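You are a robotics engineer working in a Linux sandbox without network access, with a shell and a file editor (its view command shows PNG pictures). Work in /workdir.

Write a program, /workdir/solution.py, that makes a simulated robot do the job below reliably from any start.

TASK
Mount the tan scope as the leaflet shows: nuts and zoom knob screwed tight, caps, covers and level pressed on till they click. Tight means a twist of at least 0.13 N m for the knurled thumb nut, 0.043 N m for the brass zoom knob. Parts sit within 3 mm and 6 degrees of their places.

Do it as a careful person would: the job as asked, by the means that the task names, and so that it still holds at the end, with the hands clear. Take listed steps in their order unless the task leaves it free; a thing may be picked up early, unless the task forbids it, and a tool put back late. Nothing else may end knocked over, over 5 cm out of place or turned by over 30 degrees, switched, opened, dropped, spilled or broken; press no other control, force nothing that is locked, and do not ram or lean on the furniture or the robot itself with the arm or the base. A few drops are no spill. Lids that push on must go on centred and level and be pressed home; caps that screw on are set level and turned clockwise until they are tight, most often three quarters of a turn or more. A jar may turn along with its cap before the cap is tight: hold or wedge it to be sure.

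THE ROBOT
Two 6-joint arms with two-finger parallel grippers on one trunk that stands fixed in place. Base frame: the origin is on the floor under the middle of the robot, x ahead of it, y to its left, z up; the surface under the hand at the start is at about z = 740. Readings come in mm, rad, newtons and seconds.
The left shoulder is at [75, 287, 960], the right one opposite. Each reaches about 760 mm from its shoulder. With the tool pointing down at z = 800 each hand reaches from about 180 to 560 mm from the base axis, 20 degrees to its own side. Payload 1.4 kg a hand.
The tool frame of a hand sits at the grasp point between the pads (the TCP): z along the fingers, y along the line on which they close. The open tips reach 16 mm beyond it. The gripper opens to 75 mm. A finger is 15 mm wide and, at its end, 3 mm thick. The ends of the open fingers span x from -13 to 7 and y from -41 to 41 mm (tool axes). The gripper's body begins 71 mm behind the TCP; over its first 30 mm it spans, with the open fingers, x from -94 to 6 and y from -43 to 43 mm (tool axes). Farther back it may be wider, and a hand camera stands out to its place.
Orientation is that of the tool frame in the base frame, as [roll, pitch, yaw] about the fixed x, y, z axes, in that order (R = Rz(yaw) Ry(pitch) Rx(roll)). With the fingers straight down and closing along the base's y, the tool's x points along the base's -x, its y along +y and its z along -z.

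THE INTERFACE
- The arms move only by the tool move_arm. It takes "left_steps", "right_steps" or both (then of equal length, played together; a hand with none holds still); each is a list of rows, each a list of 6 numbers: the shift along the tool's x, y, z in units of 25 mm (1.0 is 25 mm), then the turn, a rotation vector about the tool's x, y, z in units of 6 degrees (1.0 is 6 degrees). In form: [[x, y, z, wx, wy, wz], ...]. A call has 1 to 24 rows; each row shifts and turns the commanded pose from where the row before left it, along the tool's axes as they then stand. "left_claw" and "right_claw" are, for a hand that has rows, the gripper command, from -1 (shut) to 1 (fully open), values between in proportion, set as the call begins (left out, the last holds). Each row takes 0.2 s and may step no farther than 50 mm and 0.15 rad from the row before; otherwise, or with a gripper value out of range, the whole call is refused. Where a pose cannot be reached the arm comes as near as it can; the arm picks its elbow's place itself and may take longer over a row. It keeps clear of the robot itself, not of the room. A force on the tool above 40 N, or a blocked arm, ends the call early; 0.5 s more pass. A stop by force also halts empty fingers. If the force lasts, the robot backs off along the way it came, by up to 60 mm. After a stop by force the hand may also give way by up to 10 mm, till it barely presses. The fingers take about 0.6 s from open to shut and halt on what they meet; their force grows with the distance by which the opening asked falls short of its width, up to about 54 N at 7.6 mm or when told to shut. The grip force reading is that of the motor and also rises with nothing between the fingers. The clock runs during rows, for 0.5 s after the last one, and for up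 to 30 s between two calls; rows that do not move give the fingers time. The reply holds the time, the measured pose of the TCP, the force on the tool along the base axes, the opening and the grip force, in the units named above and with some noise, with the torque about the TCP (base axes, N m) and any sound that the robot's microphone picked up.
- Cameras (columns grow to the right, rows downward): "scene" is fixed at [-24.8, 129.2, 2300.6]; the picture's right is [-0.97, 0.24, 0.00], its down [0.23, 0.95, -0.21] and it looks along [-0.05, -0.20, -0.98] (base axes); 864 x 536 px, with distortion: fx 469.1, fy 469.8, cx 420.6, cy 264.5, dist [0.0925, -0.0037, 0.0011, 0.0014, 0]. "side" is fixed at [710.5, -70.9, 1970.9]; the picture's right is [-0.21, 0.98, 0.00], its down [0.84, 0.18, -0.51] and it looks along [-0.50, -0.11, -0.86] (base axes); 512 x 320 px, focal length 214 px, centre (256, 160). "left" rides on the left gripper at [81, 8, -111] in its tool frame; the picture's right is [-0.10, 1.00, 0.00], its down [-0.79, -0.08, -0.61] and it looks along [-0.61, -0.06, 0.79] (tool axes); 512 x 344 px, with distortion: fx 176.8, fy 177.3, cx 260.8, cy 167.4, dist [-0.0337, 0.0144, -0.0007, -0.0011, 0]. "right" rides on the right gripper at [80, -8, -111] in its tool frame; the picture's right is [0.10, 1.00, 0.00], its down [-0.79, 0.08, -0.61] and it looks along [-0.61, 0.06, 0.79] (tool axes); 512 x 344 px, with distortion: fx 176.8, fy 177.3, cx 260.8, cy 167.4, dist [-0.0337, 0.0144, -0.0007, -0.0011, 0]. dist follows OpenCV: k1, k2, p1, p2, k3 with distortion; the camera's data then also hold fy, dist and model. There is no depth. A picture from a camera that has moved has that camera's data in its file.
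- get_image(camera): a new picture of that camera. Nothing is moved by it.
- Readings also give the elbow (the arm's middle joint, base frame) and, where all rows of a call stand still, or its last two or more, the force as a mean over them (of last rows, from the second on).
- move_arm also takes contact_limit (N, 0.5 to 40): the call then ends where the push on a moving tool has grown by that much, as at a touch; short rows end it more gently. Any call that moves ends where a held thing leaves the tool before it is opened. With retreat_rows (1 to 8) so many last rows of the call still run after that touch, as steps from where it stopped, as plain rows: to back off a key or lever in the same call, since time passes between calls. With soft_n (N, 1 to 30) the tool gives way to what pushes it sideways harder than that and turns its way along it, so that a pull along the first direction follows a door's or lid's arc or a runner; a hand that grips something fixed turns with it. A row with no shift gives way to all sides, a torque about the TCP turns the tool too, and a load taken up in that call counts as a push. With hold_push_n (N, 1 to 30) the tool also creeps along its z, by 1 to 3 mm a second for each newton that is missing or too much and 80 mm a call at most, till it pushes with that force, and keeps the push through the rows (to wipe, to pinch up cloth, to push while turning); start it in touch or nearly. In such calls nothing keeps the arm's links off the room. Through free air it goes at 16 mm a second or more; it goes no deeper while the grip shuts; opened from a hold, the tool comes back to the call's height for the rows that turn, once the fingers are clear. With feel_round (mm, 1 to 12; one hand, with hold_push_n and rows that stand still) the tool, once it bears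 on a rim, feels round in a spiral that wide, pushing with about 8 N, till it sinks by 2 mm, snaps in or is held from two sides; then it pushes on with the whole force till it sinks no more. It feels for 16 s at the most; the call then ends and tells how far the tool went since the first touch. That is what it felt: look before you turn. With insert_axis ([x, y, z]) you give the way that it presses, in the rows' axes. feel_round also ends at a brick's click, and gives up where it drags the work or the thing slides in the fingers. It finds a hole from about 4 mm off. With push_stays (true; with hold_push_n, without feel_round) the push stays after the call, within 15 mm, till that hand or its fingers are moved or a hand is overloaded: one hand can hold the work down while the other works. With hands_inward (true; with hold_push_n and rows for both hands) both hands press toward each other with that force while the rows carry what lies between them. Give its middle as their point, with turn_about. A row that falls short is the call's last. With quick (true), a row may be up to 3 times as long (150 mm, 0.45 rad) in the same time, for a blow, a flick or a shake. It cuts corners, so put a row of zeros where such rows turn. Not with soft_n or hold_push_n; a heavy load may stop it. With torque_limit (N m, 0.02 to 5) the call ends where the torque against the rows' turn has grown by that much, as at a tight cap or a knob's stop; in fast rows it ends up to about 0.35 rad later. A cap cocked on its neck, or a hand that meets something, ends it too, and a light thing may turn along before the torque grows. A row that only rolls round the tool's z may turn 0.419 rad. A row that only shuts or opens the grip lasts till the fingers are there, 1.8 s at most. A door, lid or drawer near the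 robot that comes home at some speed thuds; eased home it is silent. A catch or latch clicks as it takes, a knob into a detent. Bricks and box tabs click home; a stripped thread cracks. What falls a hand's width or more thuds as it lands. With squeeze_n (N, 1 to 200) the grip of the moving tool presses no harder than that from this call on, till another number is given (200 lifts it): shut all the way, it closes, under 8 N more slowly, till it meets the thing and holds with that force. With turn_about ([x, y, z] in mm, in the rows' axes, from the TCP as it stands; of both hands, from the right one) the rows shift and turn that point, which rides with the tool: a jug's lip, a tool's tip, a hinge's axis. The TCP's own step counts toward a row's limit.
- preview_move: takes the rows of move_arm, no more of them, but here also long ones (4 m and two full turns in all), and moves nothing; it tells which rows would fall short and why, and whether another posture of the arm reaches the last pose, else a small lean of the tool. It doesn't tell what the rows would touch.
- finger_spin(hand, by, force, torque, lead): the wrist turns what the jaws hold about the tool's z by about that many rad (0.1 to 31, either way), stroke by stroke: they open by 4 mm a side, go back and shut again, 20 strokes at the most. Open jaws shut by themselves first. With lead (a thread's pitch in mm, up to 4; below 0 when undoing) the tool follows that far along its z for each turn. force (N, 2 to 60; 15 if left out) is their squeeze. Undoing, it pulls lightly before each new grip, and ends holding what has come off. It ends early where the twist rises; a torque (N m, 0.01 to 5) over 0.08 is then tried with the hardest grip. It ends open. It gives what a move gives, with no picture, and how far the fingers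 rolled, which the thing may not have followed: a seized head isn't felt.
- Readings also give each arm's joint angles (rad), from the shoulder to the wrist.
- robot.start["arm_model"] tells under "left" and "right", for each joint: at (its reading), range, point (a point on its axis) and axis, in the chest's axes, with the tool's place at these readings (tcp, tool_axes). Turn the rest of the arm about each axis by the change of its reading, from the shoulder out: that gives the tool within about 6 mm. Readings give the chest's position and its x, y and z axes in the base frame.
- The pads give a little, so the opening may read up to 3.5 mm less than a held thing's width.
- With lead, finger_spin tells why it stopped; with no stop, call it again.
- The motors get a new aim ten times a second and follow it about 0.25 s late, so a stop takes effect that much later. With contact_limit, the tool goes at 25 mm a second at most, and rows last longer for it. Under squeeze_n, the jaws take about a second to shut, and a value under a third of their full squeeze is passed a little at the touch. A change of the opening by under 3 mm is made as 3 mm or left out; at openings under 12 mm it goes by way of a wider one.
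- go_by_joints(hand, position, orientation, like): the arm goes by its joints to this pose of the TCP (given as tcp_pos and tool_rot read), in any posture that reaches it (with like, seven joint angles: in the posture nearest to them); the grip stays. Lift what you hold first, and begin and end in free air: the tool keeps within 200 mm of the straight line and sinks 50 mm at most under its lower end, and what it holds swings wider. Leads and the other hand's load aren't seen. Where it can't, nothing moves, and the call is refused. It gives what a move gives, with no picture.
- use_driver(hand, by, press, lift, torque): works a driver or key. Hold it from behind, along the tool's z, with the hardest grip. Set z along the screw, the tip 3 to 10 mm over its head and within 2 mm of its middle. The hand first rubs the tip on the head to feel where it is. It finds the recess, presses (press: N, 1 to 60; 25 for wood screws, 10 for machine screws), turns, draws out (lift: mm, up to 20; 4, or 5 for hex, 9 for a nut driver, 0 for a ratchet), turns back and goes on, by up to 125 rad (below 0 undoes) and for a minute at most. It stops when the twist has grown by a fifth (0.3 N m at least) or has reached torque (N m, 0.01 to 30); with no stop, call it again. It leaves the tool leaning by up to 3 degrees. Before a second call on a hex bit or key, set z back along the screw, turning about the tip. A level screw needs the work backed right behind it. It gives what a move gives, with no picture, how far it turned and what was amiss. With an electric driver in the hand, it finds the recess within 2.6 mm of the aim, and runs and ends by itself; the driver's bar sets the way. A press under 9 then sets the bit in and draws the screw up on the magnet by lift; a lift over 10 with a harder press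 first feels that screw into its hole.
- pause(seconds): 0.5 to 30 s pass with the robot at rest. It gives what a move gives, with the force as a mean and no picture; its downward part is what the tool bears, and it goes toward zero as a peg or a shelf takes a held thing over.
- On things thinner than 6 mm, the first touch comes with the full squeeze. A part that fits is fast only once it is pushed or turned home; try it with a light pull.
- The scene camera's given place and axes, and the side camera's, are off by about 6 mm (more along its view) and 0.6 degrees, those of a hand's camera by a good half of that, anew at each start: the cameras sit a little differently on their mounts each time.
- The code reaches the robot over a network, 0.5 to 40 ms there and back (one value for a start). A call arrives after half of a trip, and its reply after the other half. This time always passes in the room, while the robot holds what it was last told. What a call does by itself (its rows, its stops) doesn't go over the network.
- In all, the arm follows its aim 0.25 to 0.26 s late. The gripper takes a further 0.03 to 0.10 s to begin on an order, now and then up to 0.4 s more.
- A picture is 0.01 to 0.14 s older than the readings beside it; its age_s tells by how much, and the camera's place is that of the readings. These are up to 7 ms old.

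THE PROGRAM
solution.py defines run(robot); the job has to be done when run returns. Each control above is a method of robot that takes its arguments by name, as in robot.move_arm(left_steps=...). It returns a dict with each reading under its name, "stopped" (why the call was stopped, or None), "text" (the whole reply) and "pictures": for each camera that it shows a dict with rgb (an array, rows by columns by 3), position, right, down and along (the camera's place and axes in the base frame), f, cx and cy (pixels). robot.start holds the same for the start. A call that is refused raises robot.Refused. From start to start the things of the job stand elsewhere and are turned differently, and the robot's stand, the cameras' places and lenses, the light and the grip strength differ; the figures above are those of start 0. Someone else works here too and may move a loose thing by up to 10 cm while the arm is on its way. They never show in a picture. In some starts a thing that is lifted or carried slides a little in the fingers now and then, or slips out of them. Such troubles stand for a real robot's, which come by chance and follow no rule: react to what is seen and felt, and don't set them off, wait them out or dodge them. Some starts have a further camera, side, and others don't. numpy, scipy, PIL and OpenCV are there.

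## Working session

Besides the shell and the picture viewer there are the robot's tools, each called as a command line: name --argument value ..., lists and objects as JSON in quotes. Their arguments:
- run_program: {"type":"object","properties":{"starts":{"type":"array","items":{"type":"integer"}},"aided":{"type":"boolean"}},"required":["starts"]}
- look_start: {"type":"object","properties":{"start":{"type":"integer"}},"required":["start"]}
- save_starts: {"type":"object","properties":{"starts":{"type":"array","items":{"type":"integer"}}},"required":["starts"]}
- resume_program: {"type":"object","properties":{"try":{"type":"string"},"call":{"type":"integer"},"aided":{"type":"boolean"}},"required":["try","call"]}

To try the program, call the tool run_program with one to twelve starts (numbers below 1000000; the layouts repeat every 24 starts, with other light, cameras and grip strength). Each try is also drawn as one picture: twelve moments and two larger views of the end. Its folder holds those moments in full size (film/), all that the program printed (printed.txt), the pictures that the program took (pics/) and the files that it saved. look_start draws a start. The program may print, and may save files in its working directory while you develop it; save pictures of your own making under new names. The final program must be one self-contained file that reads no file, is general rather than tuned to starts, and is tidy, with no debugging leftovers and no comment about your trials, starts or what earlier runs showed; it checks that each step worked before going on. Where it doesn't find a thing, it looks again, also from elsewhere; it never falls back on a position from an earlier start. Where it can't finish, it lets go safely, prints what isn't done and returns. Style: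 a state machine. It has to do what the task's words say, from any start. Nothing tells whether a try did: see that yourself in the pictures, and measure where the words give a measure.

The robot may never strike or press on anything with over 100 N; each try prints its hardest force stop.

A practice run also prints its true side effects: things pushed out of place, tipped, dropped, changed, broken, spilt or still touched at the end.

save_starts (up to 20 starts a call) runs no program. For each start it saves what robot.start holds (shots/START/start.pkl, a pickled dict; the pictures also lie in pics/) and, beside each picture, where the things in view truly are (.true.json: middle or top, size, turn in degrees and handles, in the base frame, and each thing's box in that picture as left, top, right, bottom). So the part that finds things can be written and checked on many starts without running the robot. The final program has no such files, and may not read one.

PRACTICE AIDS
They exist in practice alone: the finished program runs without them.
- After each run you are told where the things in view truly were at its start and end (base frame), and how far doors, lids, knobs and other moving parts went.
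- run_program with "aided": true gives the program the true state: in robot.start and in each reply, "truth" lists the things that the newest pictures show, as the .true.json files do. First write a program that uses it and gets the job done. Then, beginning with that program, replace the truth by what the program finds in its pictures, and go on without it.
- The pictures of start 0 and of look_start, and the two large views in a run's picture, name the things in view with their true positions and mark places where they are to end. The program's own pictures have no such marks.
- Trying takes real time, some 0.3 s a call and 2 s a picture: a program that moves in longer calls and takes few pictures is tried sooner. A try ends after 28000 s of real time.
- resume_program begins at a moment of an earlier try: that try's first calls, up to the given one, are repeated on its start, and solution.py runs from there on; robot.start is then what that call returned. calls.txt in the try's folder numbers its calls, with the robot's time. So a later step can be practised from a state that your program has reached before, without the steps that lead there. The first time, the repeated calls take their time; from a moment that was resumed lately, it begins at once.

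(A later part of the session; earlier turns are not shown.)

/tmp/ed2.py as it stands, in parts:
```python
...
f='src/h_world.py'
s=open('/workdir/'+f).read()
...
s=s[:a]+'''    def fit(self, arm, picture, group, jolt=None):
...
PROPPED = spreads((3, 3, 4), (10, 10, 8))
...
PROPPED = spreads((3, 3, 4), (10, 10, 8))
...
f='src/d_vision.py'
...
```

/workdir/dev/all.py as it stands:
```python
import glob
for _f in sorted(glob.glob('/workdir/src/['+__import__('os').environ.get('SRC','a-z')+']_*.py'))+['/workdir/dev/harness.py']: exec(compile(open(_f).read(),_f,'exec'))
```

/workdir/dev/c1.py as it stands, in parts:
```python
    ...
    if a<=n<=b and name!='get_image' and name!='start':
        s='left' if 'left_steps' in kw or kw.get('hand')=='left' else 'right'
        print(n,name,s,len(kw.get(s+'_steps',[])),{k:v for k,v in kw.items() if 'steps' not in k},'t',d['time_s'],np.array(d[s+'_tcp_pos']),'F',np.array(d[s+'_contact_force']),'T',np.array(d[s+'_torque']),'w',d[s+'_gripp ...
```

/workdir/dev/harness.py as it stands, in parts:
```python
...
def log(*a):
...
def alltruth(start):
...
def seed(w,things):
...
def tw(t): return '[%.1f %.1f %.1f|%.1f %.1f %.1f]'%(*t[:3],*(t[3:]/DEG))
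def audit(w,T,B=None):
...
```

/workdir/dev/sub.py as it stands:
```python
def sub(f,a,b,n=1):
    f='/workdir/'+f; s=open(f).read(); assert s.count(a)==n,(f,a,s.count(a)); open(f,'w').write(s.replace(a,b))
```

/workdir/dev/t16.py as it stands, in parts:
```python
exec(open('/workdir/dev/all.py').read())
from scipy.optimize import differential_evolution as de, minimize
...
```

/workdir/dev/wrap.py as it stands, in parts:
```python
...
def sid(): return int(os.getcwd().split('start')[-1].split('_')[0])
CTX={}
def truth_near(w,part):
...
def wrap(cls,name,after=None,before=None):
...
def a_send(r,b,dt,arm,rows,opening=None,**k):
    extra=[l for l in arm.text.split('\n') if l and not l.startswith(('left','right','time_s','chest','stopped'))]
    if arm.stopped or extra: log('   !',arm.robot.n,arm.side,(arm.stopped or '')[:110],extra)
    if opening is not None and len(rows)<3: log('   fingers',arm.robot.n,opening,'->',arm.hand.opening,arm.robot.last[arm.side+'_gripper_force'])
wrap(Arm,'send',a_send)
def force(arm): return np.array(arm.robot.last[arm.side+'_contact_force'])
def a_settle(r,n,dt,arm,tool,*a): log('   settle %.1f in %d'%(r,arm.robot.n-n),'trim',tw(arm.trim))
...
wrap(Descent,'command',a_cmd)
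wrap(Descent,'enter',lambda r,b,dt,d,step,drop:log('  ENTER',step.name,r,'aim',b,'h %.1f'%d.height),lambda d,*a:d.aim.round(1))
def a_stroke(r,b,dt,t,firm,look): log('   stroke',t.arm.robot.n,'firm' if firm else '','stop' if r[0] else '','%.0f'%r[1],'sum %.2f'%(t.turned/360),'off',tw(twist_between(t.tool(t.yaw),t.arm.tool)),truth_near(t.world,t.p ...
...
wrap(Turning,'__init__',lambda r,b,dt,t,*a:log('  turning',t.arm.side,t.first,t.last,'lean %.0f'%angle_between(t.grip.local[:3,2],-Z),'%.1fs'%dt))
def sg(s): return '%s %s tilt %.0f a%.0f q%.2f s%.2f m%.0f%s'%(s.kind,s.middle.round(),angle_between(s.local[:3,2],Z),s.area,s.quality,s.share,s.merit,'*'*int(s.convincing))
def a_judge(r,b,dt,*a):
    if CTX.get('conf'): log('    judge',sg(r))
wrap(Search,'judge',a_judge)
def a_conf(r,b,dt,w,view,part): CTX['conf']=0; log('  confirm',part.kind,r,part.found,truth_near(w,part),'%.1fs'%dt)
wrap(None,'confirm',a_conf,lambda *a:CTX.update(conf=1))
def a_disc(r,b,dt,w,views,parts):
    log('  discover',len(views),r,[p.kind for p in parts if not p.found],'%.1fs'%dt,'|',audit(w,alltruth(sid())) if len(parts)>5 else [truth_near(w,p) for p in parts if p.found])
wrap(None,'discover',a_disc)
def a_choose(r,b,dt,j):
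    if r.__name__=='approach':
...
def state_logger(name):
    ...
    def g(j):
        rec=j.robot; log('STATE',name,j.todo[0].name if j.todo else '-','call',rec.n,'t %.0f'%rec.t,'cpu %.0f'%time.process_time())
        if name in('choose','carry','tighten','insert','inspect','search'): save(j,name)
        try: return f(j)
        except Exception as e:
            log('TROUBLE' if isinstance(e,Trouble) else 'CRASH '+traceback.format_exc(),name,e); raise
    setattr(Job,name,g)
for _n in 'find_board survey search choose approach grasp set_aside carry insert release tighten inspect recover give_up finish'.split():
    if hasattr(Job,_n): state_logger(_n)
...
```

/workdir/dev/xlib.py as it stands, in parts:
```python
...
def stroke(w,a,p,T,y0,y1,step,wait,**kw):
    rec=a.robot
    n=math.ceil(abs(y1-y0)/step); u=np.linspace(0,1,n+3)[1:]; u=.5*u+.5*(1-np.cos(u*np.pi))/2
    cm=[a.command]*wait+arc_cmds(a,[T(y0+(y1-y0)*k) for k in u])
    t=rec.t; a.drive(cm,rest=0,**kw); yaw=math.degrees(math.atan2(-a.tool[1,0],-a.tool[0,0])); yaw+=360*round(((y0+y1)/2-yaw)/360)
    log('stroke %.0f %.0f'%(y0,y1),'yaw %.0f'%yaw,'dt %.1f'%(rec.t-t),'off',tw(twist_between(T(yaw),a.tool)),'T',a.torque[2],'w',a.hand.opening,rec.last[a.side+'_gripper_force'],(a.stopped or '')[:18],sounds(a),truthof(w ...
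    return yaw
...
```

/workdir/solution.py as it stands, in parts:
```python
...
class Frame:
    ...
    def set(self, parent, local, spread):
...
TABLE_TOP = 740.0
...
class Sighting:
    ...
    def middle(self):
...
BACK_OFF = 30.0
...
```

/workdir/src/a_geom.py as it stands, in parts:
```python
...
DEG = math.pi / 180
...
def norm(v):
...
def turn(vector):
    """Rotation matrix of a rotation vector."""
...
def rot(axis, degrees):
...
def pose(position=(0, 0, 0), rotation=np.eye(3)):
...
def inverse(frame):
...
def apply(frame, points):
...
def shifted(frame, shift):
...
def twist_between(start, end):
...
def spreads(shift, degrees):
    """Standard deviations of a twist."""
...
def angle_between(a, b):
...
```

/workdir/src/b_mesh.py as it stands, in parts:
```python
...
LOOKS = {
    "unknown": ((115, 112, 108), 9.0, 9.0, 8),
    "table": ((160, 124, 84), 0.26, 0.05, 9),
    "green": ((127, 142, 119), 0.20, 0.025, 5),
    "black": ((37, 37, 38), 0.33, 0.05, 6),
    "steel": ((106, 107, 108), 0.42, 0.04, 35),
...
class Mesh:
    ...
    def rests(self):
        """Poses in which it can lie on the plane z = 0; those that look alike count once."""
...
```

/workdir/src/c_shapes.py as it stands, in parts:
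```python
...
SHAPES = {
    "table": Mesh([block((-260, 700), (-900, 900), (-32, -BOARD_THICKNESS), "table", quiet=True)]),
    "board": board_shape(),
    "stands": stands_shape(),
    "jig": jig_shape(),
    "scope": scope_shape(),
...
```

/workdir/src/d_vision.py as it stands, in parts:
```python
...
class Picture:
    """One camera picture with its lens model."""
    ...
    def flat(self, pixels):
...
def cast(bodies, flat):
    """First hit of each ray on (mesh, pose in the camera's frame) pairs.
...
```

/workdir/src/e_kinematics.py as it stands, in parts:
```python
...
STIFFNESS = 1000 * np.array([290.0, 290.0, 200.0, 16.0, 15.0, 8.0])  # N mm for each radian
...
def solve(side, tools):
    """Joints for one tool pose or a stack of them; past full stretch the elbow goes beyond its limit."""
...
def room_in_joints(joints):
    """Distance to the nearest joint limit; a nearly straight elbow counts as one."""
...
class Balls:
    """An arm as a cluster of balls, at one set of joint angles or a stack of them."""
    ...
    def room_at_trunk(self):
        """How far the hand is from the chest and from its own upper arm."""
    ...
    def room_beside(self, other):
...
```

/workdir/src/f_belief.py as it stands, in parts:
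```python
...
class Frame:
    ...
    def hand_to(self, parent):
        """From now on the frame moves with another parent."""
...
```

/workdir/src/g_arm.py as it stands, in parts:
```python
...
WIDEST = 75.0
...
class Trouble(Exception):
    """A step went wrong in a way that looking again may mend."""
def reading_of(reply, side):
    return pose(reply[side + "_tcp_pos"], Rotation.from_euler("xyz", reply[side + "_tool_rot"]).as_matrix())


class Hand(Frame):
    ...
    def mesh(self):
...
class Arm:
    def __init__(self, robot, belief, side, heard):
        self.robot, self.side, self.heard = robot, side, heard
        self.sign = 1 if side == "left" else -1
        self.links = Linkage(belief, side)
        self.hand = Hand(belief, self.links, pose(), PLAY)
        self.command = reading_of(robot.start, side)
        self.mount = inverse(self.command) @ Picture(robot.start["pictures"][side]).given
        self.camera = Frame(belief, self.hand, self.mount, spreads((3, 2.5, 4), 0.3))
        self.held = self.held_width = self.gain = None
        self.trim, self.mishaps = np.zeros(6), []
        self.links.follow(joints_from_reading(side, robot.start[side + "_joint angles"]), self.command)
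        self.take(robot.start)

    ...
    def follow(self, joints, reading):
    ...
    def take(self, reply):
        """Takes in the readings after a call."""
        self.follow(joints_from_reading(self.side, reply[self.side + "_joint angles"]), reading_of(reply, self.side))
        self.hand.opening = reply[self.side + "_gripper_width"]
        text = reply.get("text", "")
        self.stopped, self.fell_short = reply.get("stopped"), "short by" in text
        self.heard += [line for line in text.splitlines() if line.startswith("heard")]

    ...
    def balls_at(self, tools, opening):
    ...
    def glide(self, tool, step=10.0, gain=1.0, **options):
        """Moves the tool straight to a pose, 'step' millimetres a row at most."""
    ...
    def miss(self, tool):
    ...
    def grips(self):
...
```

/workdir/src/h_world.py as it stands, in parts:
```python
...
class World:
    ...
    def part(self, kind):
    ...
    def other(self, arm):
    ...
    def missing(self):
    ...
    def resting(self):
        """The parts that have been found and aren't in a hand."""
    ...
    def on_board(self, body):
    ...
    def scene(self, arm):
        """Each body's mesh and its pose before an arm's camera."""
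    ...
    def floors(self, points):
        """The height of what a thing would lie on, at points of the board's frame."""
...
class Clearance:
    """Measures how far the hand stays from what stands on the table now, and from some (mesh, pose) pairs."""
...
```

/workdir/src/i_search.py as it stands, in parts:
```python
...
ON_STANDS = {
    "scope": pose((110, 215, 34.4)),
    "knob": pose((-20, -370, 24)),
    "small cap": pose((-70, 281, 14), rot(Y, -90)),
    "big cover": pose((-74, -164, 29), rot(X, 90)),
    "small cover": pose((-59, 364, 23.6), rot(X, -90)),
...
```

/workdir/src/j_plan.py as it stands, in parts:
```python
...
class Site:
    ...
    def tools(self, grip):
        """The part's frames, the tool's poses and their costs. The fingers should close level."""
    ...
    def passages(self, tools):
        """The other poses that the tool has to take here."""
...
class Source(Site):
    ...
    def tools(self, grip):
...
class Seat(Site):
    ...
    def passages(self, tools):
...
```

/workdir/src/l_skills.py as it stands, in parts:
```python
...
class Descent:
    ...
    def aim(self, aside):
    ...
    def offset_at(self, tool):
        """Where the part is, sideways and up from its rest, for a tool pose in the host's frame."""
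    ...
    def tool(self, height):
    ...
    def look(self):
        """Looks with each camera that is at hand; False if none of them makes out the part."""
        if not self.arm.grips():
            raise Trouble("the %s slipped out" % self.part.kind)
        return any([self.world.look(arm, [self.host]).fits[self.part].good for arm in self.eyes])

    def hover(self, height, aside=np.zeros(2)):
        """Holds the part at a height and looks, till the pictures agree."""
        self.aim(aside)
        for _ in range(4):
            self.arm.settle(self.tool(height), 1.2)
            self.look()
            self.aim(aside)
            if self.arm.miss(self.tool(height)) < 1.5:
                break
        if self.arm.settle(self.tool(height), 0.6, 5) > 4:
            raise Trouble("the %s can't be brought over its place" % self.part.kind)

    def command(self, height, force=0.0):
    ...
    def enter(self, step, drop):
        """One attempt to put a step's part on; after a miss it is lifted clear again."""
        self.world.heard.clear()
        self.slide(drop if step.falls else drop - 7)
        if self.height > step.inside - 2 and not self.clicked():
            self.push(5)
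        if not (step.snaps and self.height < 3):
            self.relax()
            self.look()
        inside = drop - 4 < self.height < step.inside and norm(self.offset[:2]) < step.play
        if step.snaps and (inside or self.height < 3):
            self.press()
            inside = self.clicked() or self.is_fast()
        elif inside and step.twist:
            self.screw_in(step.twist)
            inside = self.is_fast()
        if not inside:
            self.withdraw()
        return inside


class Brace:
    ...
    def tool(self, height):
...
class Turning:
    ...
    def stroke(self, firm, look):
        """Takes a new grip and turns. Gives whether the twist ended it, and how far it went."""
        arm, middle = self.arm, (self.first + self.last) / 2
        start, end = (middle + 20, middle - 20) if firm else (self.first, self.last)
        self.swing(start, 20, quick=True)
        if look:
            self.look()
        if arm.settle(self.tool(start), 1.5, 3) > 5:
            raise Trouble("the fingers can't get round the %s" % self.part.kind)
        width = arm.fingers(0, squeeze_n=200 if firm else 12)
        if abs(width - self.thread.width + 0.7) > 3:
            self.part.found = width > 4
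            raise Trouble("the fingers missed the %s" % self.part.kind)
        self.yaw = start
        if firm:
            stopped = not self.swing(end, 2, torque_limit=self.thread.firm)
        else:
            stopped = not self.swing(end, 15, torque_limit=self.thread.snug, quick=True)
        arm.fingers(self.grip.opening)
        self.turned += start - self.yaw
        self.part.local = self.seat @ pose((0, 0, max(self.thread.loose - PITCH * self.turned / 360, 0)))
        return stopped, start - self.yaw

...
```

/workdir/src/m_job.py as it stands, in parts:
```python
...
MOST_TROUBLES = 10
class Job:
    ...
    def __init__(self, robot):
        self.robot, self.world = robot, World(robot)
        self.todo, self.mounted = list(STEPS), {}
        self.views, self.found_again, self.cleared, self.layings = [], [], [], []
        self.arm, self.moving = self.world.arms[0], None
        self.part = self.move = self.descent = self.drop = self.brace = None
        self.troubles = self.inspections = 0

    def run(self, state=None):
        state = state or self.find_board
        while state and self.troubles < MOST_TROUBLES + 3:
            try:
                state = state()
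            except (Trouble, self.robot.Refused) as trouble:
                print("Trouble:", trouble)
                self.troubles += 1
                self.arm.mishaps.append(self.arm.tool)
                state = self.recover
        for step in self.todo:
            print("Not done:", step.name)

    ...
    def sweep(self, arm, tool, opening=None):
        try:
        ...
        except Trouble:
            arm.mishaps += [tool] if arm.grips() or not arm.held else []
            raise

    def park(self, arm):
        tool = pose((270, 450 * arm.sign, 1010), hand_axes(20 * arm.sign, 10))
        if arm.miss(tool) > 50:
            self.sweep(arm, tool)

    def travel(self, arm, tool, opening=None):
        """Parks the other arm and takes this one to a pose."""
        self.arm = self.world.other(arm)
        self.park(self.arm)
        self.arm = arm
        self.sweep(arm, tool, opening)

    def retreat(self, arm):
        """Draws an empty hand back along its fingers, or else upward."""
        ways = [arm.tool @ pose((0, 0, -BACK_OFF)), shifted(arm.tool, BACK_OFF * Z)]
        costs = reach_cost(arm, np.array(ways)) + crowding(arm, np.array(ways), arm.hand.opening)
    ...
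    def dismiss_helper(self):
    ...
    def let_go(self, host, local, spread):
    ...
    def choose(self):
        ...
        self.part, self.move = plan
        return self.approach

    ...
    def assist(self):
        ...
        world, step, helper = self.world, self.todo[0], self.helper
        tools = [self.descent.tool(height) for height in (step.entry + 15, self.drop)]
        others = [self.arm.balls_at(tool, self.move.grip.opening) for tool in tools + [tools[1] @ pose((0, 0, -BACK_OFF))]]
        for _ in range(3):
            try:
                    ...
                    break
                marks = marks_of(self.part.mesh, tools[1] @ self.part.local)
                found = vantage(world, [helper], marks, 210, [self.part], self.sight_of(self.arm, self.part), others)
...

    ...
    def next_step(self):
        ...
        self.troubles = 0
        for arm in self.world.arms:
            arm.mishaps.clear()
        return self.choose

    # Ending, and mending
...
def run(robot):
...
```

```bash
cd /workdir; mkdir -p bak/src_3; cp src/*.py bak/src_3/; cat > /tmp/e.py <<'EOF'
exec(open('/workdir/dev/sub.py').read())
J='src/m_job.py'
sub(J,'''        self.arm, self.moving = self.world.arms[0], None
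''','''        self.arm = self.world.arms[0]
''')
sub(J,'''        while state and self.troubles < MOST_TROUBLES + 3:
            try:
                state = state()
            except (Trouble, self.robot.Refused) as trouble:
                print("Trouble:", trouble)
                self.troubles += 1
                self.arm.mishaps.append(self.arm.tool)
                state = self.recover
''','''        while state and self.troubles < MOST_TROUBLES + 6:
            try:
                state = state()
            except (Trouble, self.robot.Refused) as trouble:
                print("Trouble:", trouble)
                self.troubles += 1
                self.arm.mishaps.append(self.arm.tool)
                state = self.recover if self.troubles < MOST_TROUBLES + 3 else self.finish
''')
sub(J,'''            arm.mishaps += [tool] if arm.grips() or not arm.held else []
            raise
''','''            if not arm.held or arm.grips():
                arm.mishaps.append(tool)
            raise
''')
sub(J,'''        if arm.miss(tool) > 50:
            self.sweep(arm, tool)

    def travel(self, arm, tool, opening=None):
        """Parks the other arm and takes this one to a pose."""
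        self.arm = self.world.other(arm)
        self.park(self.arm)
        self.arm = arm
        self.sweep(arm, tool, opening)
''','''        try:
            if arm.miss(tool) > 50:
                self.sweep(arm, tool)
        except Trouble:
            self.retreat(arm)
            self.sweep(arm, tool)

    def travel(self, arm, tool, opening=None):
        """Parks the other arm and takes this one to a pose."""
        self.arm = arm
        self.park(self.helper)
        self.sweep(arm, tool, opening)
''')
sub(J,'''        for arm in self.world.arms:
            self.arm = arm
            self.park(arm)
''','''        """Sets down whatever is still held, and parks both arms."""
        if self.arm.held:
            self.arm.glide(shifted(self.arm.tool, Z * (TABLE_TOP - self.arm.tool[2, 3])), contact_limit=8)
            self.let_go(self.world.board, self.world.on_board(self.part), PROPPED)
        self.dismiss_helper()
        self.park(self.arm)
''')
L='src/l_skills.py'
sub(L,'''            raise Trouble("the %s slipped out" % self.part.kind)

    def slide(''','''            raise Trouble("the %s slipped out" % self.part.kind)
        if self.arm.fell_short:
            raise Trouble("the %s arm has no room" % self.arm.side)

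    def slide(''')
sub(L,'drop - 4 < self.height','drop - 5 < self.height')
W='dev/wrap.py'
sub(W,'''    extra=[l for l in arm.text.split''','''    extra=[l for l in arm.robot.last['text'].split''')
sub(W,'''lambda d,*a:d.aim.round(1))''','''lambda d,*a:d.offset_at(d.line)[:2].round(1))''')
sub(W,'''def sg(s): return '%s %s tilt %.0f a%.0f q%.2f s%.2f m%.0f%s'%(s.kind,s.middle.round(),angle_between(s.local[:3,2],Z),s.area,s.quality,s.share,s.merit,'*'*int(s.convincing))
def a_judge(r,b,dt,*a):
    if CTX.get('conf'): log('    judge',sg(r))
wrap(Search,'judge',a_judge)
''','''def sg(s): return '%s %s tilt %.0f q%.2f s%.2f m%.0f%s'%(s.kind,apply(s.local,SHAPES[s.kind].centre).round(),angle_between(s.local[:3,2],Z),s.quality,s.share,s.merit,'*'*int(s.convincing))
def a_judge(r,b,dt,s,*a):
    if CTX.get('conf'): log('    judge',sg(s))
wrap(Sighting,'__init__',a_judge)
''')
sub(W,'''def a_disc(r,b,dt,w,views,parts):
    log('  discover',len(views),r,[p.kind for p in parts if not p.found],'%.1fs'%dt,'|',audit(w,alltruth(sid())) if len(parts)>5 else [truth_near(w,p) for p in parts if p.found])
wrap(None,'discover',a_disc)
''','''def a_disc(r,parts,dt,w,views):
    log('  discover',len(views),r,[p.kind for p in parts if not p.found],'%.1fs'%dt,'|',audit(w,alltruth(sid())) if len(parts)>11 else [truth_near(w,p) for p in parts if p.found])
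wrap(None,'discover',a_disc,lambda w,v:w.missing())
def a_vant(r,b,dt,w,arms,pts,*a,**k): log('   vantage',r and (r[0].side,r[1][:3,3].round(),r[1][:3,2]),'%.1fs'%dt)
wrap(None,'vantage',a_vant)
def a_bp(r,b,dt,w,arm,*a): log('  brace_pose',arm.side,None if r is None else (apply(inverse(w.jig.pose),r[:3,3]).round(),r[:3,2],r[:3,0]),'%.1fs'%dt)
wrap(None,'brace_pose',a_bp)
def a_bear(r,b,dt,br): log('  braced',tw(twist_between(br.tool(0),br.arm.tool)),'F',force(br.arm))
wrap(Brace,'bear_down',a_bear)
def a_route(r,b,dt,w,arm,*a):
    if dt>1: log('   route %.1fs'%dt,len(r))
wrap(None,'route',a_route)
''')
sub(W,"find_board survey search choose approach grasp set_aside carry insert release tighten inspect recover give_up finish","find_board search choose approach grasp set_aside carry assist insert release tighten inspect recover finish")
sub(W,"if name in('choose','carry','tighten','insert','inspect','search')","if name in('choose','carry','tighten','assist','insert','inspect','search','recover')")
EOF
python3 /tmp/e.py
cat > dev/fake.py <<'EOF'
# crude kinematic stand-in, only to exercise code paths:  python3 dev/fake.py START [drop:KIND] [move:KIND]
import sys
exec(open('/workdir/dev/all.py').read())
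exec(compile(open('/workdir/dev/wrap.py').read(),'wrap','exec'))
ST=int(sys.argv[1]); EV=[a.replace('_',' ') for a in sys.argv[2:]]; d=f'/tmp/fake{os.environ.get("TAG","")}_start{ST}'; os.system(f'rm -rf {d}; mkdir {d}'); os.chdir(d)
RGB=np.array([l[0] for l in LOOKS.values()],float); RNG=np.random.default_rng(ST+int(os.environ.get('SEED',0)))
class Fake:
    class Refused(Exception): pass
    def __init__(s):
        s.start=pickle.load(open(f'/workdir/shots/{ST}/start.pkl','rb')); s.w=World(s); seed(s.w,alltruth(ST)); s.t=0
        for p in s.w.resting():
            if p.kind in ON_STANDS and norm(p.local[:3,3]-ON_STANDS[p.kind][:3,3])<6: continue
            if p.kind not in('scope','level'):
                pts=apply(p.local,p.mesh.cloud); p.local=shifted(p.local,-Z*(pts[:,2]-s.w.floors(pts)).min())
        s.cmd={a.side:a.command.copy() for a in s.w.arms}; s.turn={}
        for a in s.w.arms: s.start['pictures'][a.side]=s.shoot(a)
    def shoot(s,a):
        d=dict(s.start['pictures'][a.side]); P=Picture(d); T=a.links.reading@a.mount
        if not hasattr(a,'flat'): a.flat=P.flat(np.moveaxis(np.mgrid[:P.height,:P.width][::-1],0,-1)).reshape(-1,2)
        dep,own,mat,nor=cast(s.w.scene(a),a.flat); im=RGB[mat]*(1.05-.2*np.abs(nor[:,:1])*(mat>2)[:,None])
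        d.update(rgb=np.uint8(np.clip(cv2.GaussianBlur(im.reshape(P.height,P.width,3),(0,0),.6)+np.random.randn(P.height,P.width,3)*2,0,255)),position=T[:3,3],right=T[:3,0],down=T[:3,1],along=T[:3,2]); return d
    def get_image(s,camera): return {'stopped':None,'text':'','pictures':{camera:s.shoot(s.w.arms[camera=='right'])}}
    def lay(s,p,near,far):
        c0=apply(s.w.on_board(p),p.mesh.centre)
        for _ in range(500):
            rest=p.mesh.rests[RNG.integers(len(p.mesh.rests))] if near==0 else pose(-s.w.on_board(p)[:3,3]*(1,1,0))@s.w.on_board(p)
            L=pose((c0+rot(Z,RNG.uniform(0,360))@X*RNG.uniform(near,far))*(1,1,0),rot(Z,RNG.uniform(0,360)*(near==0) if p.kind!='scope' else RNG.uniform(-25,25)))@rest
            if p.kind=='scope' and abs(L[1,1])<.8: continue
            pts=apply(L,p.mesh.cloud); f=s.w.floors(pts)
            C=Clearance(s.w,[p]); th=apply(C.to_board,C.things)
            from scipy.spatial import cKDTree
            if np.ptp(f)==0 and f[0]<=0 and cKDTree(th).query(pts)[0].min()>2:
                p.set(s.w.board,shifted(L,Z*(f[0]-pts[:,2].min())),spreads(0,0)); log('EVENT laid',p.kind,p.local[:3,3],p.local[:3,2]); return
            far+=.3
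        raise SystemExit('cannot lay')
    def move_arm(s,**k):
        side='left' if 'left_steps' in k else 'right'; a=s.w.arms[side=='right']; j=CTX['job']; text=''; stopped=None
        rows=k[side+'_steps']; assert 1<=len(rows)<=24
        if side+'_claw' in k:
            o=(k[side+'_claw']+1)*WIDEST/2; near=min(s.w.resting(),key=lambda p:norm(apply(p.pose,p.mesh.centre)-a.tool[:3,3]))
            if o<1 and 'squeeze_n' in k:
                step=j.todo[0]
                if step in j.mounted: o=step.thread.width-.7; s.gr=near
                else:
                    near=min(s.w.resting(),key=lambda p:norm(p.pose[:3,3]-j.part.pose[:3,3])+30*(p.kind!=j.part.kind))
                    o=j.move.grip.width-.7; near.hand_to(a.hand); a.held=near
            elif a.held:
                p=a.held; a.held=None; p.hand_to(s.w.board)
                if j.todo[0].falls and j.descent.host is not j.world.board: p.local=shifted(p.local,-Z*j.drop)
            a.hand.opening=o
        if len(rows)>5 and j.part and CTX.get('state')=='approach' and 'move:'+j.part.kind in EV:
            EV.remove('move:'+j.part.kind); s.lay(min(s.w.resting(),key=lambda p:norm(p.pose[:3,3]-j.part.pose[:3,3])),30,100)
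        for r in rows:
            r=np.array(r); q=3 if k.get('quick') else 1; assert norm(r[:3])*25<=50*q and norm(r[3:])*6*DEG<=.15*q,r
            s.cmd[side]=s.cmd[side]@pose(r[:3]*25,turn(r[3:]*6*DEG)); s.t+=.2
            if 'torque_limit' in k:
                s.turn[s.gr]=s.turn.get(s.gr,0)+r[5]*6
                if s.turn[s.gr]>5.8*360:
                    stopped='torque'
                    if not hasattr(s.gr,'down'): s.gr.down=1; s.gr.local=shifted(s.gr.local,-4.3*Z)
                    break
            if a.held and len(rows)>5 and CTX.get('state')=='carry' and 'drop:'+a.held.kind in EV:
                EV.remove('drop:'+a.held.kind); p=a.held; a.held=None; p.hand_to(s.w.board); s.lay(p,0,40); a.hand.opening=0; stopped='the held thing left the tool'; break
        R=s.cmd[side].copy(); D=j.descent
        if a.held and D and D.arm.side==side:
            h=D.height+(R[:3,3]-D.arm.links.reading[:3,3])@(D.host.pose[:3,:3]@D.axes[:,2]); st=j.todo[0]; lo=st.drops[0] if st.thread and D.host is not j.world.board else 0
            if norm(R[:3,3]-D.arm.links.reading[:3,3])<40:
                if h<lo or D.twist>40 and h>lo+1 and CTX.get('state')=='insert': R=shifted(R,(lo-h)*(D.host.pose[:3,:3]@D.axes[:,2]))
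                if CTX.get('force',0)>12 and st.snaps: text='heard: snap'
        elif j.brace and j.brace.arm.side==side:
            b=j.brace; h=(b.arm.tool-b.tool(0))[2,3]+(R[2,3]-b.arm.links.reading[2,3])
            if h<0: R=shifted(R,-h*Z)
        J=solve(side,R@inverse(a.links.residue))
        if room_in_joints(J)<-.02: log('OUT OF RANGE',J)
        a.links.follow(J,R); sg_=1 if side=='right' else -1; s.t+=.5
        if stopped: s.cmd[side]=R.copy()
        o=s.w.other(a); B=Balls(side,J,a.hand.opening); rb=B.room_beside(Balls(o.side,o.links.joints,o.hand.opening))
        if rb<25 or B.room_at_trunk()<5: log('CLOSE',side,'%.0f %.0f'%(rb,B.room_at_trunk()))
        out={'stopped':stopped,'text':text,'time_s':s.t,side+'_tcp_pos':R[:3,3],side+'_tool_rot':Rotation.from_matrix(R[:3,:3]).as_euler('xyz'),side+'_gripper_width':a.hand.opening,side+'_gripper_force':0,side+'_contact_force':[0,0,0],
             side+'_joint angles':[sg_*J[0],J[1],0,J[2],J[3],math.pi/2-sg_*J[4],-sg_*J[5]]}
        return out
wrap(Descent,'command',before=lambda d,h,f=0:CTX.update(force=f))
run(Fake())
EOF
python3 - <<'EOF'
exec(open('/workdir/dev/sub.py').read())
sub('dev/wrap.py',"rec=j.robot; log('STATE'","CTX['state']=name; rec=j.robot; log('STATE'")
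EOF
export OMP_NUM_THREADS=1; time timeout 550 python3 dev/fake.py 1 2>&1 | tail -20; grep -v -E "look|settle|fingers|held|stroke|judge|cmd" /tmp/fake_start1/log.txt | cut -c1-220 | head -120
```

```text
Trouble: the small cover doesn't go on
Trouble: the small cover doesn't go on
Trouble: the left hand finds no hold on the work
Trouble: the left hand finds no hold on the work
Trouble: the left hand finds no hold on the work
Trouble: the small cover doesn't go on
Trouble: the small cover doesn't go on
Trouble: the left hand finds no hold on the work
Trouble: the left hand finds no hold on the work
Trouble: the left hand finds no hold on the work
Seems out of place: small cap
Seems out of place: big cover
Seems out of place: small cover
Seems out of place: level
Trouble: no free way for the left hand
Seems out of place: small cap
Seems out of place: big cover
Seems out of place: small cover
Seems out of place: level
Seems out of place: large cap
STATE find_board scope call 0 t 0 cpu 1
STATE search scope call 0 t 0 cpu 1
   vantage ('left', array([358., 142., 918.]), array([ 0.,  0., -1.])) 0.1s
   vantage ('left', array([485., 142., 908.]), array([ 0.34,  0.  , -0.94])) 0.0s
   vantage ('right', array([ 358., -302.,  919.]), array([ 0.,  0., -1.])) 0.0s
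   vantage ('right', array([ 511., -302.,  916.]), array([ 0.17,  0.  , -0.98])) 0.0s
  discover 4 True [] 19.6s | 
STATE choose scope call 9 t 11 cpu 21
  plan scope [110. 215.  34.] left Seat cost 1.6 (0.6 0.5 0.5) w 48.4 take z,x [ 0.   -0.5  -0.87] [-0.    0.87 -0.5 ] leave [ 0.   -0.5  -0.87] [-0.    0.87 -0.5 ] 2.2s
STATE approach scope call 9 t 11 cpu 24
  confirm scope True True  0.1s
STATE grasp scope call 12 t 18 cpu 24
STATE carry scope call 18 t 22 cpu 25
STATE assist scope call 20 t 25 cpu 25
   vantage ('right', array([310., -16., 835.]), array([ 0.5 ,  0.15, -0.85])) 0.0s
   vantage ('right', array([264.,  -3., 865.]), array([ 0.56,  0.16, -0.81])) 0.0s
STATE insert scope call 21 t 29 cpu 26
  ENTER scope True aim [0. 0.] h 0.1
STATE release scope call 41 t 41 cpu 27
  is_at scope True [ 0.1 -0.1  0.1] 0.1
  released scope 
STATE choose red strap call 46 t 47 cpu 28
  plan red strap [  61. -174.   -0.] right Seat cost 1.9 (1.0 0.5 0.4) w 21.6 take z,x [-0.  0. -1.] [-1.   -0.07  0.  ] leave [ 0.  0. -1.] [-0. -1. -0.] 0.1s
STATE approach red strap call 46 t 47 cpu 28
  confirm red strap True True  0.3s
STATE grasp red strap call 49 t 55 cpu 29
STATE carry red strap call 55 t 59 cpu 29
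STATE assist red strap call 57 t 63 cpu 30
   vantage ('left', array([ 311., -148.,  849.]), array([ 0.5 , -0.43, -0.75])) 0.0s
   vantage ('left', array([ 279., -156.,  912.]), array([ 0.54, -0.54, -0.64])) 0.0s
STATE insert red strap call 58 t 68 cpu 30
  ENTER red strap True aim [-0.  0.] h 3.0
STATE release red strap call 72 t 75 cpu 31
  is_at red strap True [-0.2  0.1 -1. ] 0.4
  released red strap 
STATE choose plain strap call 77 t 82 cpu 32
  plan plain strap [123.  -4.  -0.] right Seat cost 6.2 (0.8 1.3 4.0) w 19.6 take z,x [-0.02  0.64 -0.77] [ 0.03 -0.77 -0.64] leave [ 0.64  0.   -0.77] [-0.77 -0.   -0.64] 0.1s
STATE approach plain strap call 77 t 82 cpu 32
  confirm plain strap True True  0.3s
STATE grasp plain strap call 79 t 85 cpu 33
STATE carry plain strap call 85 t 89 cpu 33
STATE assist plain strap call 87 t 94 cpu 34
   vantage ('left', array([448., 127., 881.]), array([-0.15, -0.5 , -0.85])) 0.0s
STATE insert plain strap call 88 t 97 cpu 34
  ENTER plain strap True aim [0. 0.] h 9.0
STATE release plain strap call 100 t 103 cpu 35
  is_at plain strap True [-0.1  0.  -1. ] 0.7
  released plain strap 
STATE choose far right nut call 105 t 108 cpu 36
  plan nut [-73.  20.  10.] left Seat cost 3.1 (0.6 2.2 0.3) w 20.4 take z,x [ 0.48  0.16 -0.86] [0.85 0.17 0.5 ] leave [ 0.81 -0.3  -0.5 ] [-0.47  0.17 -0.87] 0.4s
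STATE approach far right nut call 105 t 108 cpu 36
  confirm nut True True  0.2s
STATE grasp far right nut call 109 t 119 cpu 37
STATE carry far right nut call 115 t 123 cpu 38
STATE assist far right nut call 118 t 129 cpu 38
   vantage ('right', array([ 479., -177.,  921.]), array([-0.09,  0.33, -0.94])) 0.0s
STATE insert far right nut call 119 t 132 cpu 38
  ENTER far right nut True aim [0. 0.] h 4.6
STATE release far right nut call 133 t 140 cpu 39
  is_at nut True [-0.1  0.1 -0.1] 0.7
  released nut 
STATE tighten far right nut call 138 t 145 cpu 40
  turning right 485.0 285.0 lean 0 0.1s
   ! 189 right torque []
   ! 194 right torque []
   ! 198 right torque []
  tightened [ 0.2 -0.2  0.2] 
STATE choose far left nut call 201 t 249 cpu 43
  plan nut [-143. -145.   10.] right Seat cost 6.1 (0.6 1.4 4.1) w 20.4 take z,x [-0.04 -0.17 -0.98] [-0.51 -0.84  0.17] leave [ 0.98  0.   -0.17] [-0.17  0.   -0.98] 0.4s
STATE approach far left nut call 201 t 249 cpu 43
  confirm nut True True  0.2s
STATE grasp far left nut call 203 t 251 cpu 44
STATE carry far left nut call 209 t 255 cpu 44
STATE assist far left nut call 211 t 260 cpu 45
   vantage ('left', array([524., -31., 947.]), array([ 0.25, -0.46, -0.85])) 0.0s
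STATE insert far left nut call 212 t 264 cpu 45
  ENTER far left nut True aim [0. 0.] h 4.7
STATE release far left nut call 228 t 273 cpu 46
  is_at nut True [-0.3  0.1  0.1] 1.4
  released nut 
STATE tighten far left nut call 233 t 279 cpu 46
  turning right 495.0 295.0 lean 10 0.1s
   ! 283 right torque []
   ! 288 right torque []
   ! 292 right torque []
  tightened [ 0.  -0.   0.4] 
STATE choose near right nut call 295 t 380 cpu 49
  plan nut [ -95. -347.   10.] right Seat cost 5.8 (0.6 3.7 1.4) w 20.4 take z,x [ 0.33  0.11 -0.94] [-0.93 -0.14 -0.34] leave [ 0.72 -0.6  -0.34] [ 0.26 -0.22  0.94] 0.2s
STATE approach near right nut call 295 t 380 cpu 49
  confirm nut True True  0.2s
STATE grasp near right nut call 297 t 384 cpu 50
STATE carry near right nut call 303 t 388 cpu 50
STATE assist near right nut call 306 t 395 cpu 50
   vantage ('left', array([492., -79., 876.]), array([-0.1 , -0.82, -0.56])) 0.0s
STATE insert near right nut call 307 t 399 cpu 51
  ENTER near right nut True aim [0. 0.] h 4.7
STATE release near right nut call 321 t 406 cpu 52
  is_at nut True [-0.  -0.2 -0.4] 0.6
  released nut 
STATE tighten near right nut call 326 t 413 cpu 53
  turning right 485.0 285.0 lean 0 0.1s
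   ! 376 right torque []
   ! 381 right torque []
   ! 385 right torque []
  tightened [ 0.1 -0.1  0.2] 
STATE choose near left nut call 388 t 514 cpu 55
  plan nut [ 144. -126.   10.] right Seat cost 8.3 (0.6 4.6 3.1) w 20.4 take z,x [ 0.17 -0.07 -0.98] [-0.78  0.6  -0.17] leave [ 0.85 -0.49 -0.17] [ 0.15 -0.09  0.98] 0.1s
STATE approach near left nut call 388 t 514 cpu 55
  confirm nut True True  0.3s
STATE grasp near left nut call 390 t 518 cpu 56
STATE carry near left nut call 396 t 522 cpu 56
STATE assist near left nut call 399 t 530 cpu 56
   vantage ('left', array([463., -48., 947.]), array([ 0.12, -0.51, -0.85])) 0.0s
STATE insert near left nut call 400 t 534 cpu 56
  ENTER near left nut True aim [ 0. -0.] h 4.7
STATE release near left nut call 414 t 542 cpu 58
  is_at nut True [-0.  -0.1  0.1] 0.5
  released nut 
STATE tighten near left nut call 419 t 548 cpu 58
  turning right 500.0 300.0 lean 0 0.1s
real	3m3.570s
user	3m2.066s
sys	0m1.308s
```

```bash
cd /workdir; grep -v -E "look|settle|fingers|held|stroke|judge|cmd|vantage" /tmp/fake_start1/log.txt | cut -c1-220 | sed -n 105,175p; awk '/STATE assist small cap/{f=1} f' /tmp/fake_start1/log.txt | head -30 | cut -c1-250
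```

```text
  released nut 
STATE tighten near left nut call 419 t 548 cpu 58
  turning right 500.0 300.0 lean 0 0.1s
   ! 469 right torque []
   ! 474 right torque []
   ! 478 right torque []
  tightened [-0.   0.   0.5] 
STATE choose zoom knob call 481 t 650 cpu 61
  plan knob [ -20. -370.   24.] right Seat cost 0.5 (0.0 0.2 0.3) w 14 take z,x [ 0.75  0.13 -0.65] [-0.64 -0.11 -0.76] leave [ 0.38  0.66 -0.64] [-0.32 -0.56 -0.77] 0.1s
STATE approach zoom knob call 481 t 650 cpu 61
  confirm knob True True  0.1s
STATE grasp zoom knob call 483 t 653 cpu 61
STATE carry zoom knob call 489 t 658 cpu 62
STATE assist zoom knob call 491 t 662 cpu 62
STATE insert zoom knob call 492 t 665 cpu 62
CLOSE right 23 101
CLOSE right 11 87
CLOSE right 11 87
CLOSE right 11 87
CLOSE right 11 87
CLOSE right 11 87
  ENTER zoom knob True aim [0. 0.] h 4.0
STATE release zoom knob call 513 t 679 cpu 63
CLOSE right 11 87
CLOSE right 9 71
  released knob 
STATE tighten zoom knob call 518 t 684 cpu 64
  turning left 420.0 220.0 lean 10 0.1s
   ! 569 left torque []
   ! 574 left torque []
   ! 578 left torque []
  tightened [-0.  -0.1 -0.5] 
STATE choose large cap call 581 t 788 cpu 67
  plan large cap [-113.  299.   10.] left Seat cost 2.4 (0.6 0.3 1.4) w 33.8 take z,x [ 0.11 -0.32 -0.94] [-0.31  0.89 -0.34] leave [ 0.22 -0.26 -0.94] [-0.6   0.72 -0.34] 0.4s
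STATE approach large cap call 581 t 788 cpu 67
  confirm large cap True True  0.2s
STATE grasp large cap call 583 t 791 cpu 67
STATE carry large cap call 589 t 795 cpu 68
STATE assist large cap call 591 t 798 cpu 68
STATE insert large cap call 592 t 801 cpu 68
   ! 610 left  ['heard: snap']
  ENTER large cap True aim [0. 0.] h 0.5
STATE release large cap call 611 t 815 cpu 69
  released large cap 
STATE choose small cap call 616 t 819 cpu 70
  plan small cap [-70. 281.  14.] left Seat cost 6.9 (0.6 3.1 3.3) w 28 take z,x [ 0.5   0.   -0.87] [-0.87 -0.   -0.5 ] leave [ 0.5  -0.   -0.87] [-0.87  0.   -0.5 ] 0.2s
STATE approach small cap call 616 t 819 cpu 70
  confirm small cap True True  0.2s
STATE grasp small cap call 618 t 823 cpu 70
STATE carry small cap call 624 t 827 cpu 71
STATE assist small cap call 626 t 830 cpu 72
  brace_pose right (array([ 29., -59., 109.]), array([ 0.  ,  0.5 , -0.87]), array([-1.,  0.,  0.])) 0.0s
  brace_pose right (array([ 30., -64., 108.]), array([-0.09,  0.79, -0.61]), array([-0.81,  0.3 ,  0.5 ])) 0.0s
  brace_pose right (array([ 30., -59., 110.]), array([-0.09,  0.49, -0.87]), array([-0.15,  0.85,  0.5 ])) 0.0s
STATE insert small cap call 656 t 875 cpu 74
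  ENTER small cap False aim [0. 0.] h 17.0
  ENTER small cap False aim [0. 0.] h 17.0
  ENTER small cap False aim [-0. -0.] h 17.0
  ENTER small cap False aim [-0.6  0.5] h 17.0
  ENTER small cap False aim [ 0.1 -1.1] h 17.0
  ENTER small cap False aim [0.8 1. ] h 17.0
  ENTER small cap False aim [-1.5 -0.3] h 17.0
  ENTER small cap False aim [ 1.4 -0.9] h 17.0
  ENTER small cap False aim [-0.5  1.8] h 17.0
  ENTER small cap False aim [-0.9 -1.8] h 17.0
  ENTER small cap False aim [2.  0.7] h 17.0
TROUBLE insert the small cap doesn't go on
STATE recover small cap call 932 t 1111 cpu 79
STATE set_aside small cap call 934 t 1112 cpu 79
  confirm small cap True True  0.2s
STATE choose small cap call 950 t 1125 cpu 80
STATE assist small cap call 626 t 830 cpu 72
  brace_pose right (array([ 29., -59., 109.]), array([ 0.  ,  0.5 , -0.87]), array([-1.,  0.,  0.])) 0.0s
   look 628 right [0.0 -0.0 0.0|0.0 0.0 0.0] jig:0.91/214 board:0.96/73 scope:0.94/168 red strap:0.79/84 nut:0.91/39 nut:0.93/9 nut:0.82/38 large cap:0.03/14 big cover:0.92/38 level:0.92/108 hand:0.98/40 jig [-0.0 -0.0 -0.0|0.0 -0.0 0.0] 0.3s
   settle 1.0 in 1 trim [0.0 0.0 -0.0|0.0 -0.0 -0.0]
   look 630 right [-0.0 0.0 0.0|0.0 -0.0 0.0] jig:0.90/218 board:0.97/63 scope:0.94/187 red strap:0.78/89 nut:0.89/40 nut:0.80/38 large cap:0.02/26 big cover:0.93/38 level:0.91/102 small cap:0.94/9 hand:0.98/39 jig [-0.0 -0.0 -0.0|0.0 -0.0 0.0] 0.3s
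   settle 1.0 in 1 trim [0.0 0.0 -0.0|-0.0 -0.0 -0.0]
  brace_pose right (array([ 30., -64., 108.]), array([-0.09,  0.79, -0.61]), array([-0.81,  0.3 ,  0.5 ])) 0.0s
   look 638 right [0.1 -0.0 -0.1|-0.0 0.0 0.0] jig:0.95/118 board:0.97/31 scope:0.93/151 red strap:0.82/86 plain strap:0.79/11 nut:0.85/33 nut:0.91/33 nut:0.62/25 knob:0.90/11 large cap:0.00/26 big cover:0.90/97 level:0.91/107 small cap:0.91/12 hand:
   settle 1.0 in 1 trim [0.0 0.0 0.0|-0.0 -0.0 -0.0]
   look 640 right [-0.0 -0.0 0.1|0.0 0.0 -0.0] jig:0.93/127 board:0.98/28 scope:0.92/159 red strap:0.81/89 plain strap:0.89/8 nut:0.84/31 nut:0.87/33 nut:0.65/29 knob:0.86/7 large cap:0.04/28 big cover:0.85/94 level:0.90/105 small cap:0.93/22 hand:0.
   settle 1.0 in 1 trim [0.0 0.0 -0.0|-0.0 -0.0 -0.0]
  brace_pose right (array([ 30., -59., 110.]), array([-0.09,  0.49, -0.87]), array([-0.15,  0.85,  0.5 ])) 0.0s
   look 648 right [-0.1 0.0 0.2|-0.1 -0.1 -0.0] jig:0.72/100 board:0.98/57 scope:0.87/131 red strap:0.90/76 plain strap:0.72/33 nut:0.79/12 nut:0.73/17 nut:0.77/32 nut:0.80/14 large cap:0.04/63 big cover:0.76/51 hand:0.97/33 jig [-0.0 -0.1 -0.0|0.0 -
   settle 1.0 in 1 trim [0.0 0.0 -0.0|0.0 -0.0 -0.0]
   look 650 right [-0.1 -0.1 -0.1|0.0 -0.0 0.0] jig:0.71/106 board:0.98/59 scope:0.87/118 red strap:0.93/79 plain strap:0.72/39 nut:0.77/14 nut:0.82/25 nut:0.81/36 nut:0.84/21 large cap:0.03/69 big cover:0.79/40 hand:0.98/34 jig [-0.0 -0.1 -0.0|0.0 -
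   settle 1.0 in 1 trim [0.0 0.0 -0.0|0.0 0.0 -0.0]
STATE insert small cap call 656 t 875 cpu 74
   settle 0.6 in 2 trim [0.0 -0.0 0.0|-0.0 -0.0 -0.0]
   look 659 left [-0.0 0.0 -0.1|-0.0 -0.0 -0.0] jig:0.88/298 board:0.92/26 stands:0.62/7 scope:0.92/231 red strap:0.57/14 plain strap:0.73/17 nut:0.90/31 nut:0.93/22 knob:0.82/10 large cap:0.12/30 big cover:0.93/153 level:0.82/42 small cap:0.64/24 ji
    held [-0.2 0.1 0.2|-0.0 0.9 -0.1] 
   settle 0.3 in 1 trim [0.0 -0.0 0.0|-0.0 -0.0 -0.0]
   cmd 661 h 14.8 f 0 off [ 0.   0.  14.8] rot [ 0. -0.  0.] F [0. 0. 0.] 
   cmd 662 h 12.4 f 0 off [ 0.  -0.  12.4] rot [-0.  0. -0.] F [0. 0. 0.] 
   cmd 663 h 10.0 f 0 off [ 0. -0. 10.] rot [-0.  0. -0.] F [0. 0. 0.] 
   cmd 664 h 7.6 f 0 off [ 0.  -0.   7.6] rot [-0.  0. -0.] F [0. 0. 0.] 
   cmd 665 h 5.1 f 0 off [ 0.  -0.   5.2] rot [-0.  0. -0.] F [0. 0. 0.] 
   cmd 666 h 2.7 f 0 off [ 0.  -0.   2.7] rot [-0.  0. -0.] F [0. 0. 0.] 
   cmd 667 h 0.3 f 0 off [ 0.  -0.   0.3] rot [-0.  0. -0.] F [0. 0. 0.] 
   cmd 668 h -2.1 f 0 off [0.1 0.  0. ] rot [-0. -0. -0.] F [0. 0. 0.] 
   cmd 669 h -4.6 f 0 off [0.1 0.  0. ] rot [-0. -0. -0.] F [0. 0. 0.] 
```

```bash
cd /workdir; cat > /tmp/e.py <<'EOF'
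exec(open('/workdir/dev/sub.py').read())
J='src/m_job.py'
sub(J,'''        tools = [self.descent.tool(height) for height in (step.entry + 15, self.drop)]
        others = [self.arm.balls_at(tool, self.move.grip.opening) for tool in tools + [tools[1] @ pose((0, 0, -BACK_OFF))]]
''','''        home = self.descent.tool(self.drop)
        others = [self.arm.balls_at(tool, self.move.grip.opening) for tool in [home] + self.move.site.passages(home)]
''')
sub(J,"tools[1] @ self.part.local","home @ self.part.local")
sub('dev/fake.py','run(Fake())','STIFFNESS=STIFFNESS*1e6\nrun(Fake())')
EOF
python3 /tmp/e.py; export OMP_NUM_THREADS=1; (timeout 550 python3 dev/fake.py 1 > /tmp/f1.txt 2>&1 &  timeout 550 python3 dev/fake.py 0 > /tmp/f0.txt 2>&1; wait); tail /tmp/f1.txt /tmp/f0.txt;  awk '/STATE choose zoom knob/{f=1} f' /tmp/fake_start1/log.txt | grep -v -E "look|settle|fingers|held|stroke|judge|cmd|STATE" | cut -c1-220
```

```text
==> /tmp/f1.txt <==
Trouble: no free way for the right hand
Trouble: no free way for the left hand

==> /tmp/f0.txt <==
Trouble: no free way for the right hand
Trouble: no free way for the left hand
  plan knob [ -20. -370.   24.] right Seat cost 0.5 (0.0 0.2 0.3) w 14 take z,x [ 0.75  0.13 -0.65] [-0.64 -0.11 -0.76] leave [ 0.38  0.66 -0.64] [-0.32 -0.56 -0.77] 0.1s
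  confirm knob True True  0.1s
   vantage ('left', array([465.,  60., 928.]), array([-0.16, -0.56, -0.81])) 0.0s
  ENTER zoom knob True aim [0. 0.] h 4.0
  released knob 
  turning left 420.0 220.0 lean 10 0.1s
   ! 571 left torque []
   ! 576 left torque []
   ! 580 left torque []
  tightened [-0.  -0.  -0.5] 
  plan large cap [-113.  299.   10.] left Seat cost 2.3 (0.6 0.2 1.4) w 33.8 take z,x [ 0.12 -0.32 -0.94] [-0.33  0.88 -0.34] leave [ 0.22 -0.26 -0.94] [-0.6   0.72 -0.34] 0.4s
  confirm large cap True True  0.2s
   vantage ('right', array([ 438., -237.,  897.]), array([ 0.  ,  0.5 , -0.87])) 0.0s
   ! 612 left  ['heard: snap']
  ENTER large cap True aim [-0.  0.] h -0.0
  released large cap 
  plan small cap [-70. 281.  14.] left Seat cost 7.1 (0.6 3.2 3.3) w 28 take z,x [ 0.5  -0.   -0.87] [-0.87  0.   -0.5 ] leave [ 0.5  -0.   -0.87] [-0.87  0.   -0.5 ] 0.2s
  confirm small cap True True  0.2s
  brace_pose right (array([ 29., -59., 109.]), array([ 0.  ,  0.5 , -0.87]), array([-1.,  0.,  0.])) 0.1s
  braced [-0.0 0.0 0.0|-0.0 0.0 0.0] F [0 0 0]
   ! 653 left  ['heard: snap']
  ENTER small cap True aim [ 0. -0.] h 0.0
  released small cap 
  plan big cover [ -74. -164.   29.] right Seat cost 4.4 (0.0 1.7 2.7) w 58 take z,x [ 0.15  0.5  -0.85] [ 0.09 -0.87 -0.49] leave [ 0.3   0.5  -0.81] [ 0.17 -0.87 -0.47] 0.2s
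  confirm big cover True True  0.3s
  brace_pose left (array([ -5.,   5., 114.]), array([ 0.38, -0.32, -0.87]), array([-0.66,  0.56, -0.5 ])) 0.0s
  braced [-0.0 -0.0 0.0|-0.0 -0.0 -0.0] F [0 0 0]
   ! 696 right  ['heard: snap']
  ENTER big cover True aim [0. 0.] h -0.0
  released big cover 
  plan small cover [-59. 364.  23.] left Seat cost 3.5 (0.0 0.2 3.2) w 47.2 take z,x [-0. -0. -1.] [ 0.  1. -0.] leave [ 0.87 -0.   -0.5 ] [ 0.  1. -0.] 0.2s
  confirm small cover True True  0.2s
  brace_pose right (array([ -3.,  -2., 114.]), array([ 0.2 ,  0.17, -0.97]), array([-0.74, -0.62, -0.26])) 0.0s
  braced [-0.0 -0.0 0.0|-0.0 0.0 0.0] F [0 0 0]
   ! 739 left  ['heard: snap']
  ENTER small cover True aim [-0.  0.] h 0.0
  released small cover 
  plan level [  13. -187.   -0.] right Site cost 7.7 (0.5 1.2 0.4) w 29.2 take z,x [-0.15  0.48 -0.86] [-0.25  0.83  0.5 ] leave [ 0.43 -0.25 -0.87] [ 0.75 -0.43  0.5 ] 0.6s
  confirm level True True  0.2s
  confirm level True True  0.2s
  plan level [-90. 150.  -0.] right Seat cost 5.5 (0.8 2.1 2.7) w 15.2 take z,x [ 0.09  0.15 -0.98] [-0.5  -0.85 -0.17] leave [ 0.17 -0.   -0.98] [-0.98 -0.   -0.17] 0.1s
  confirm level True True  0.2s
   vantage ('left', array([387.,  23., 878.]), array([ 0.75, -0.5 , -0.43])) 0.0s
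   ! 798 right  ['heard: snap']
  ENTER level True aim [0. 0.] h 0.0
  released level 
   vantage ('left', array([447.,  54., 941.]), array([-0.04, -0.17, -0.98])) 0.0s
   vantage ('right', array([ 428., -178.,  948.]), array([ 0.17,  0.  , -0.98])) 0.0s
  is_at scope True [ 0.2  0.  -0.1] 0.1
  is_at red strap True [ 0.2 -0.1 -1.1] 0.1
  is_at plain strap True [ 0.1 -0.2 -1.1] 0.3
  is_at nut True [-0.1 -0.4  1. ] 2.2
  is_at nut True [-0.  -0.1  0.3] 0.7
  is_at nut True [-0.1 -0.1  0.3] 0.3
  is_at nut True [-0.1  0.   0.4] 0.6
  is_at knob True [-0.  -0.1 -0.5] 1.1
  is_at large cap True [-0.2  0.1  0.1] 0.3
  is_at small cap True [-0.1  0.   0.2] 0.1
  is_at big cover True [-0.1 -0.1  0.1] 0.2
  is_at small cover True [-0.   0.1 -0.3] 0.6
  is_at level True [ 0. -0. -0.] 0.4
END [] t 1023 calls 811 cpu 82
```

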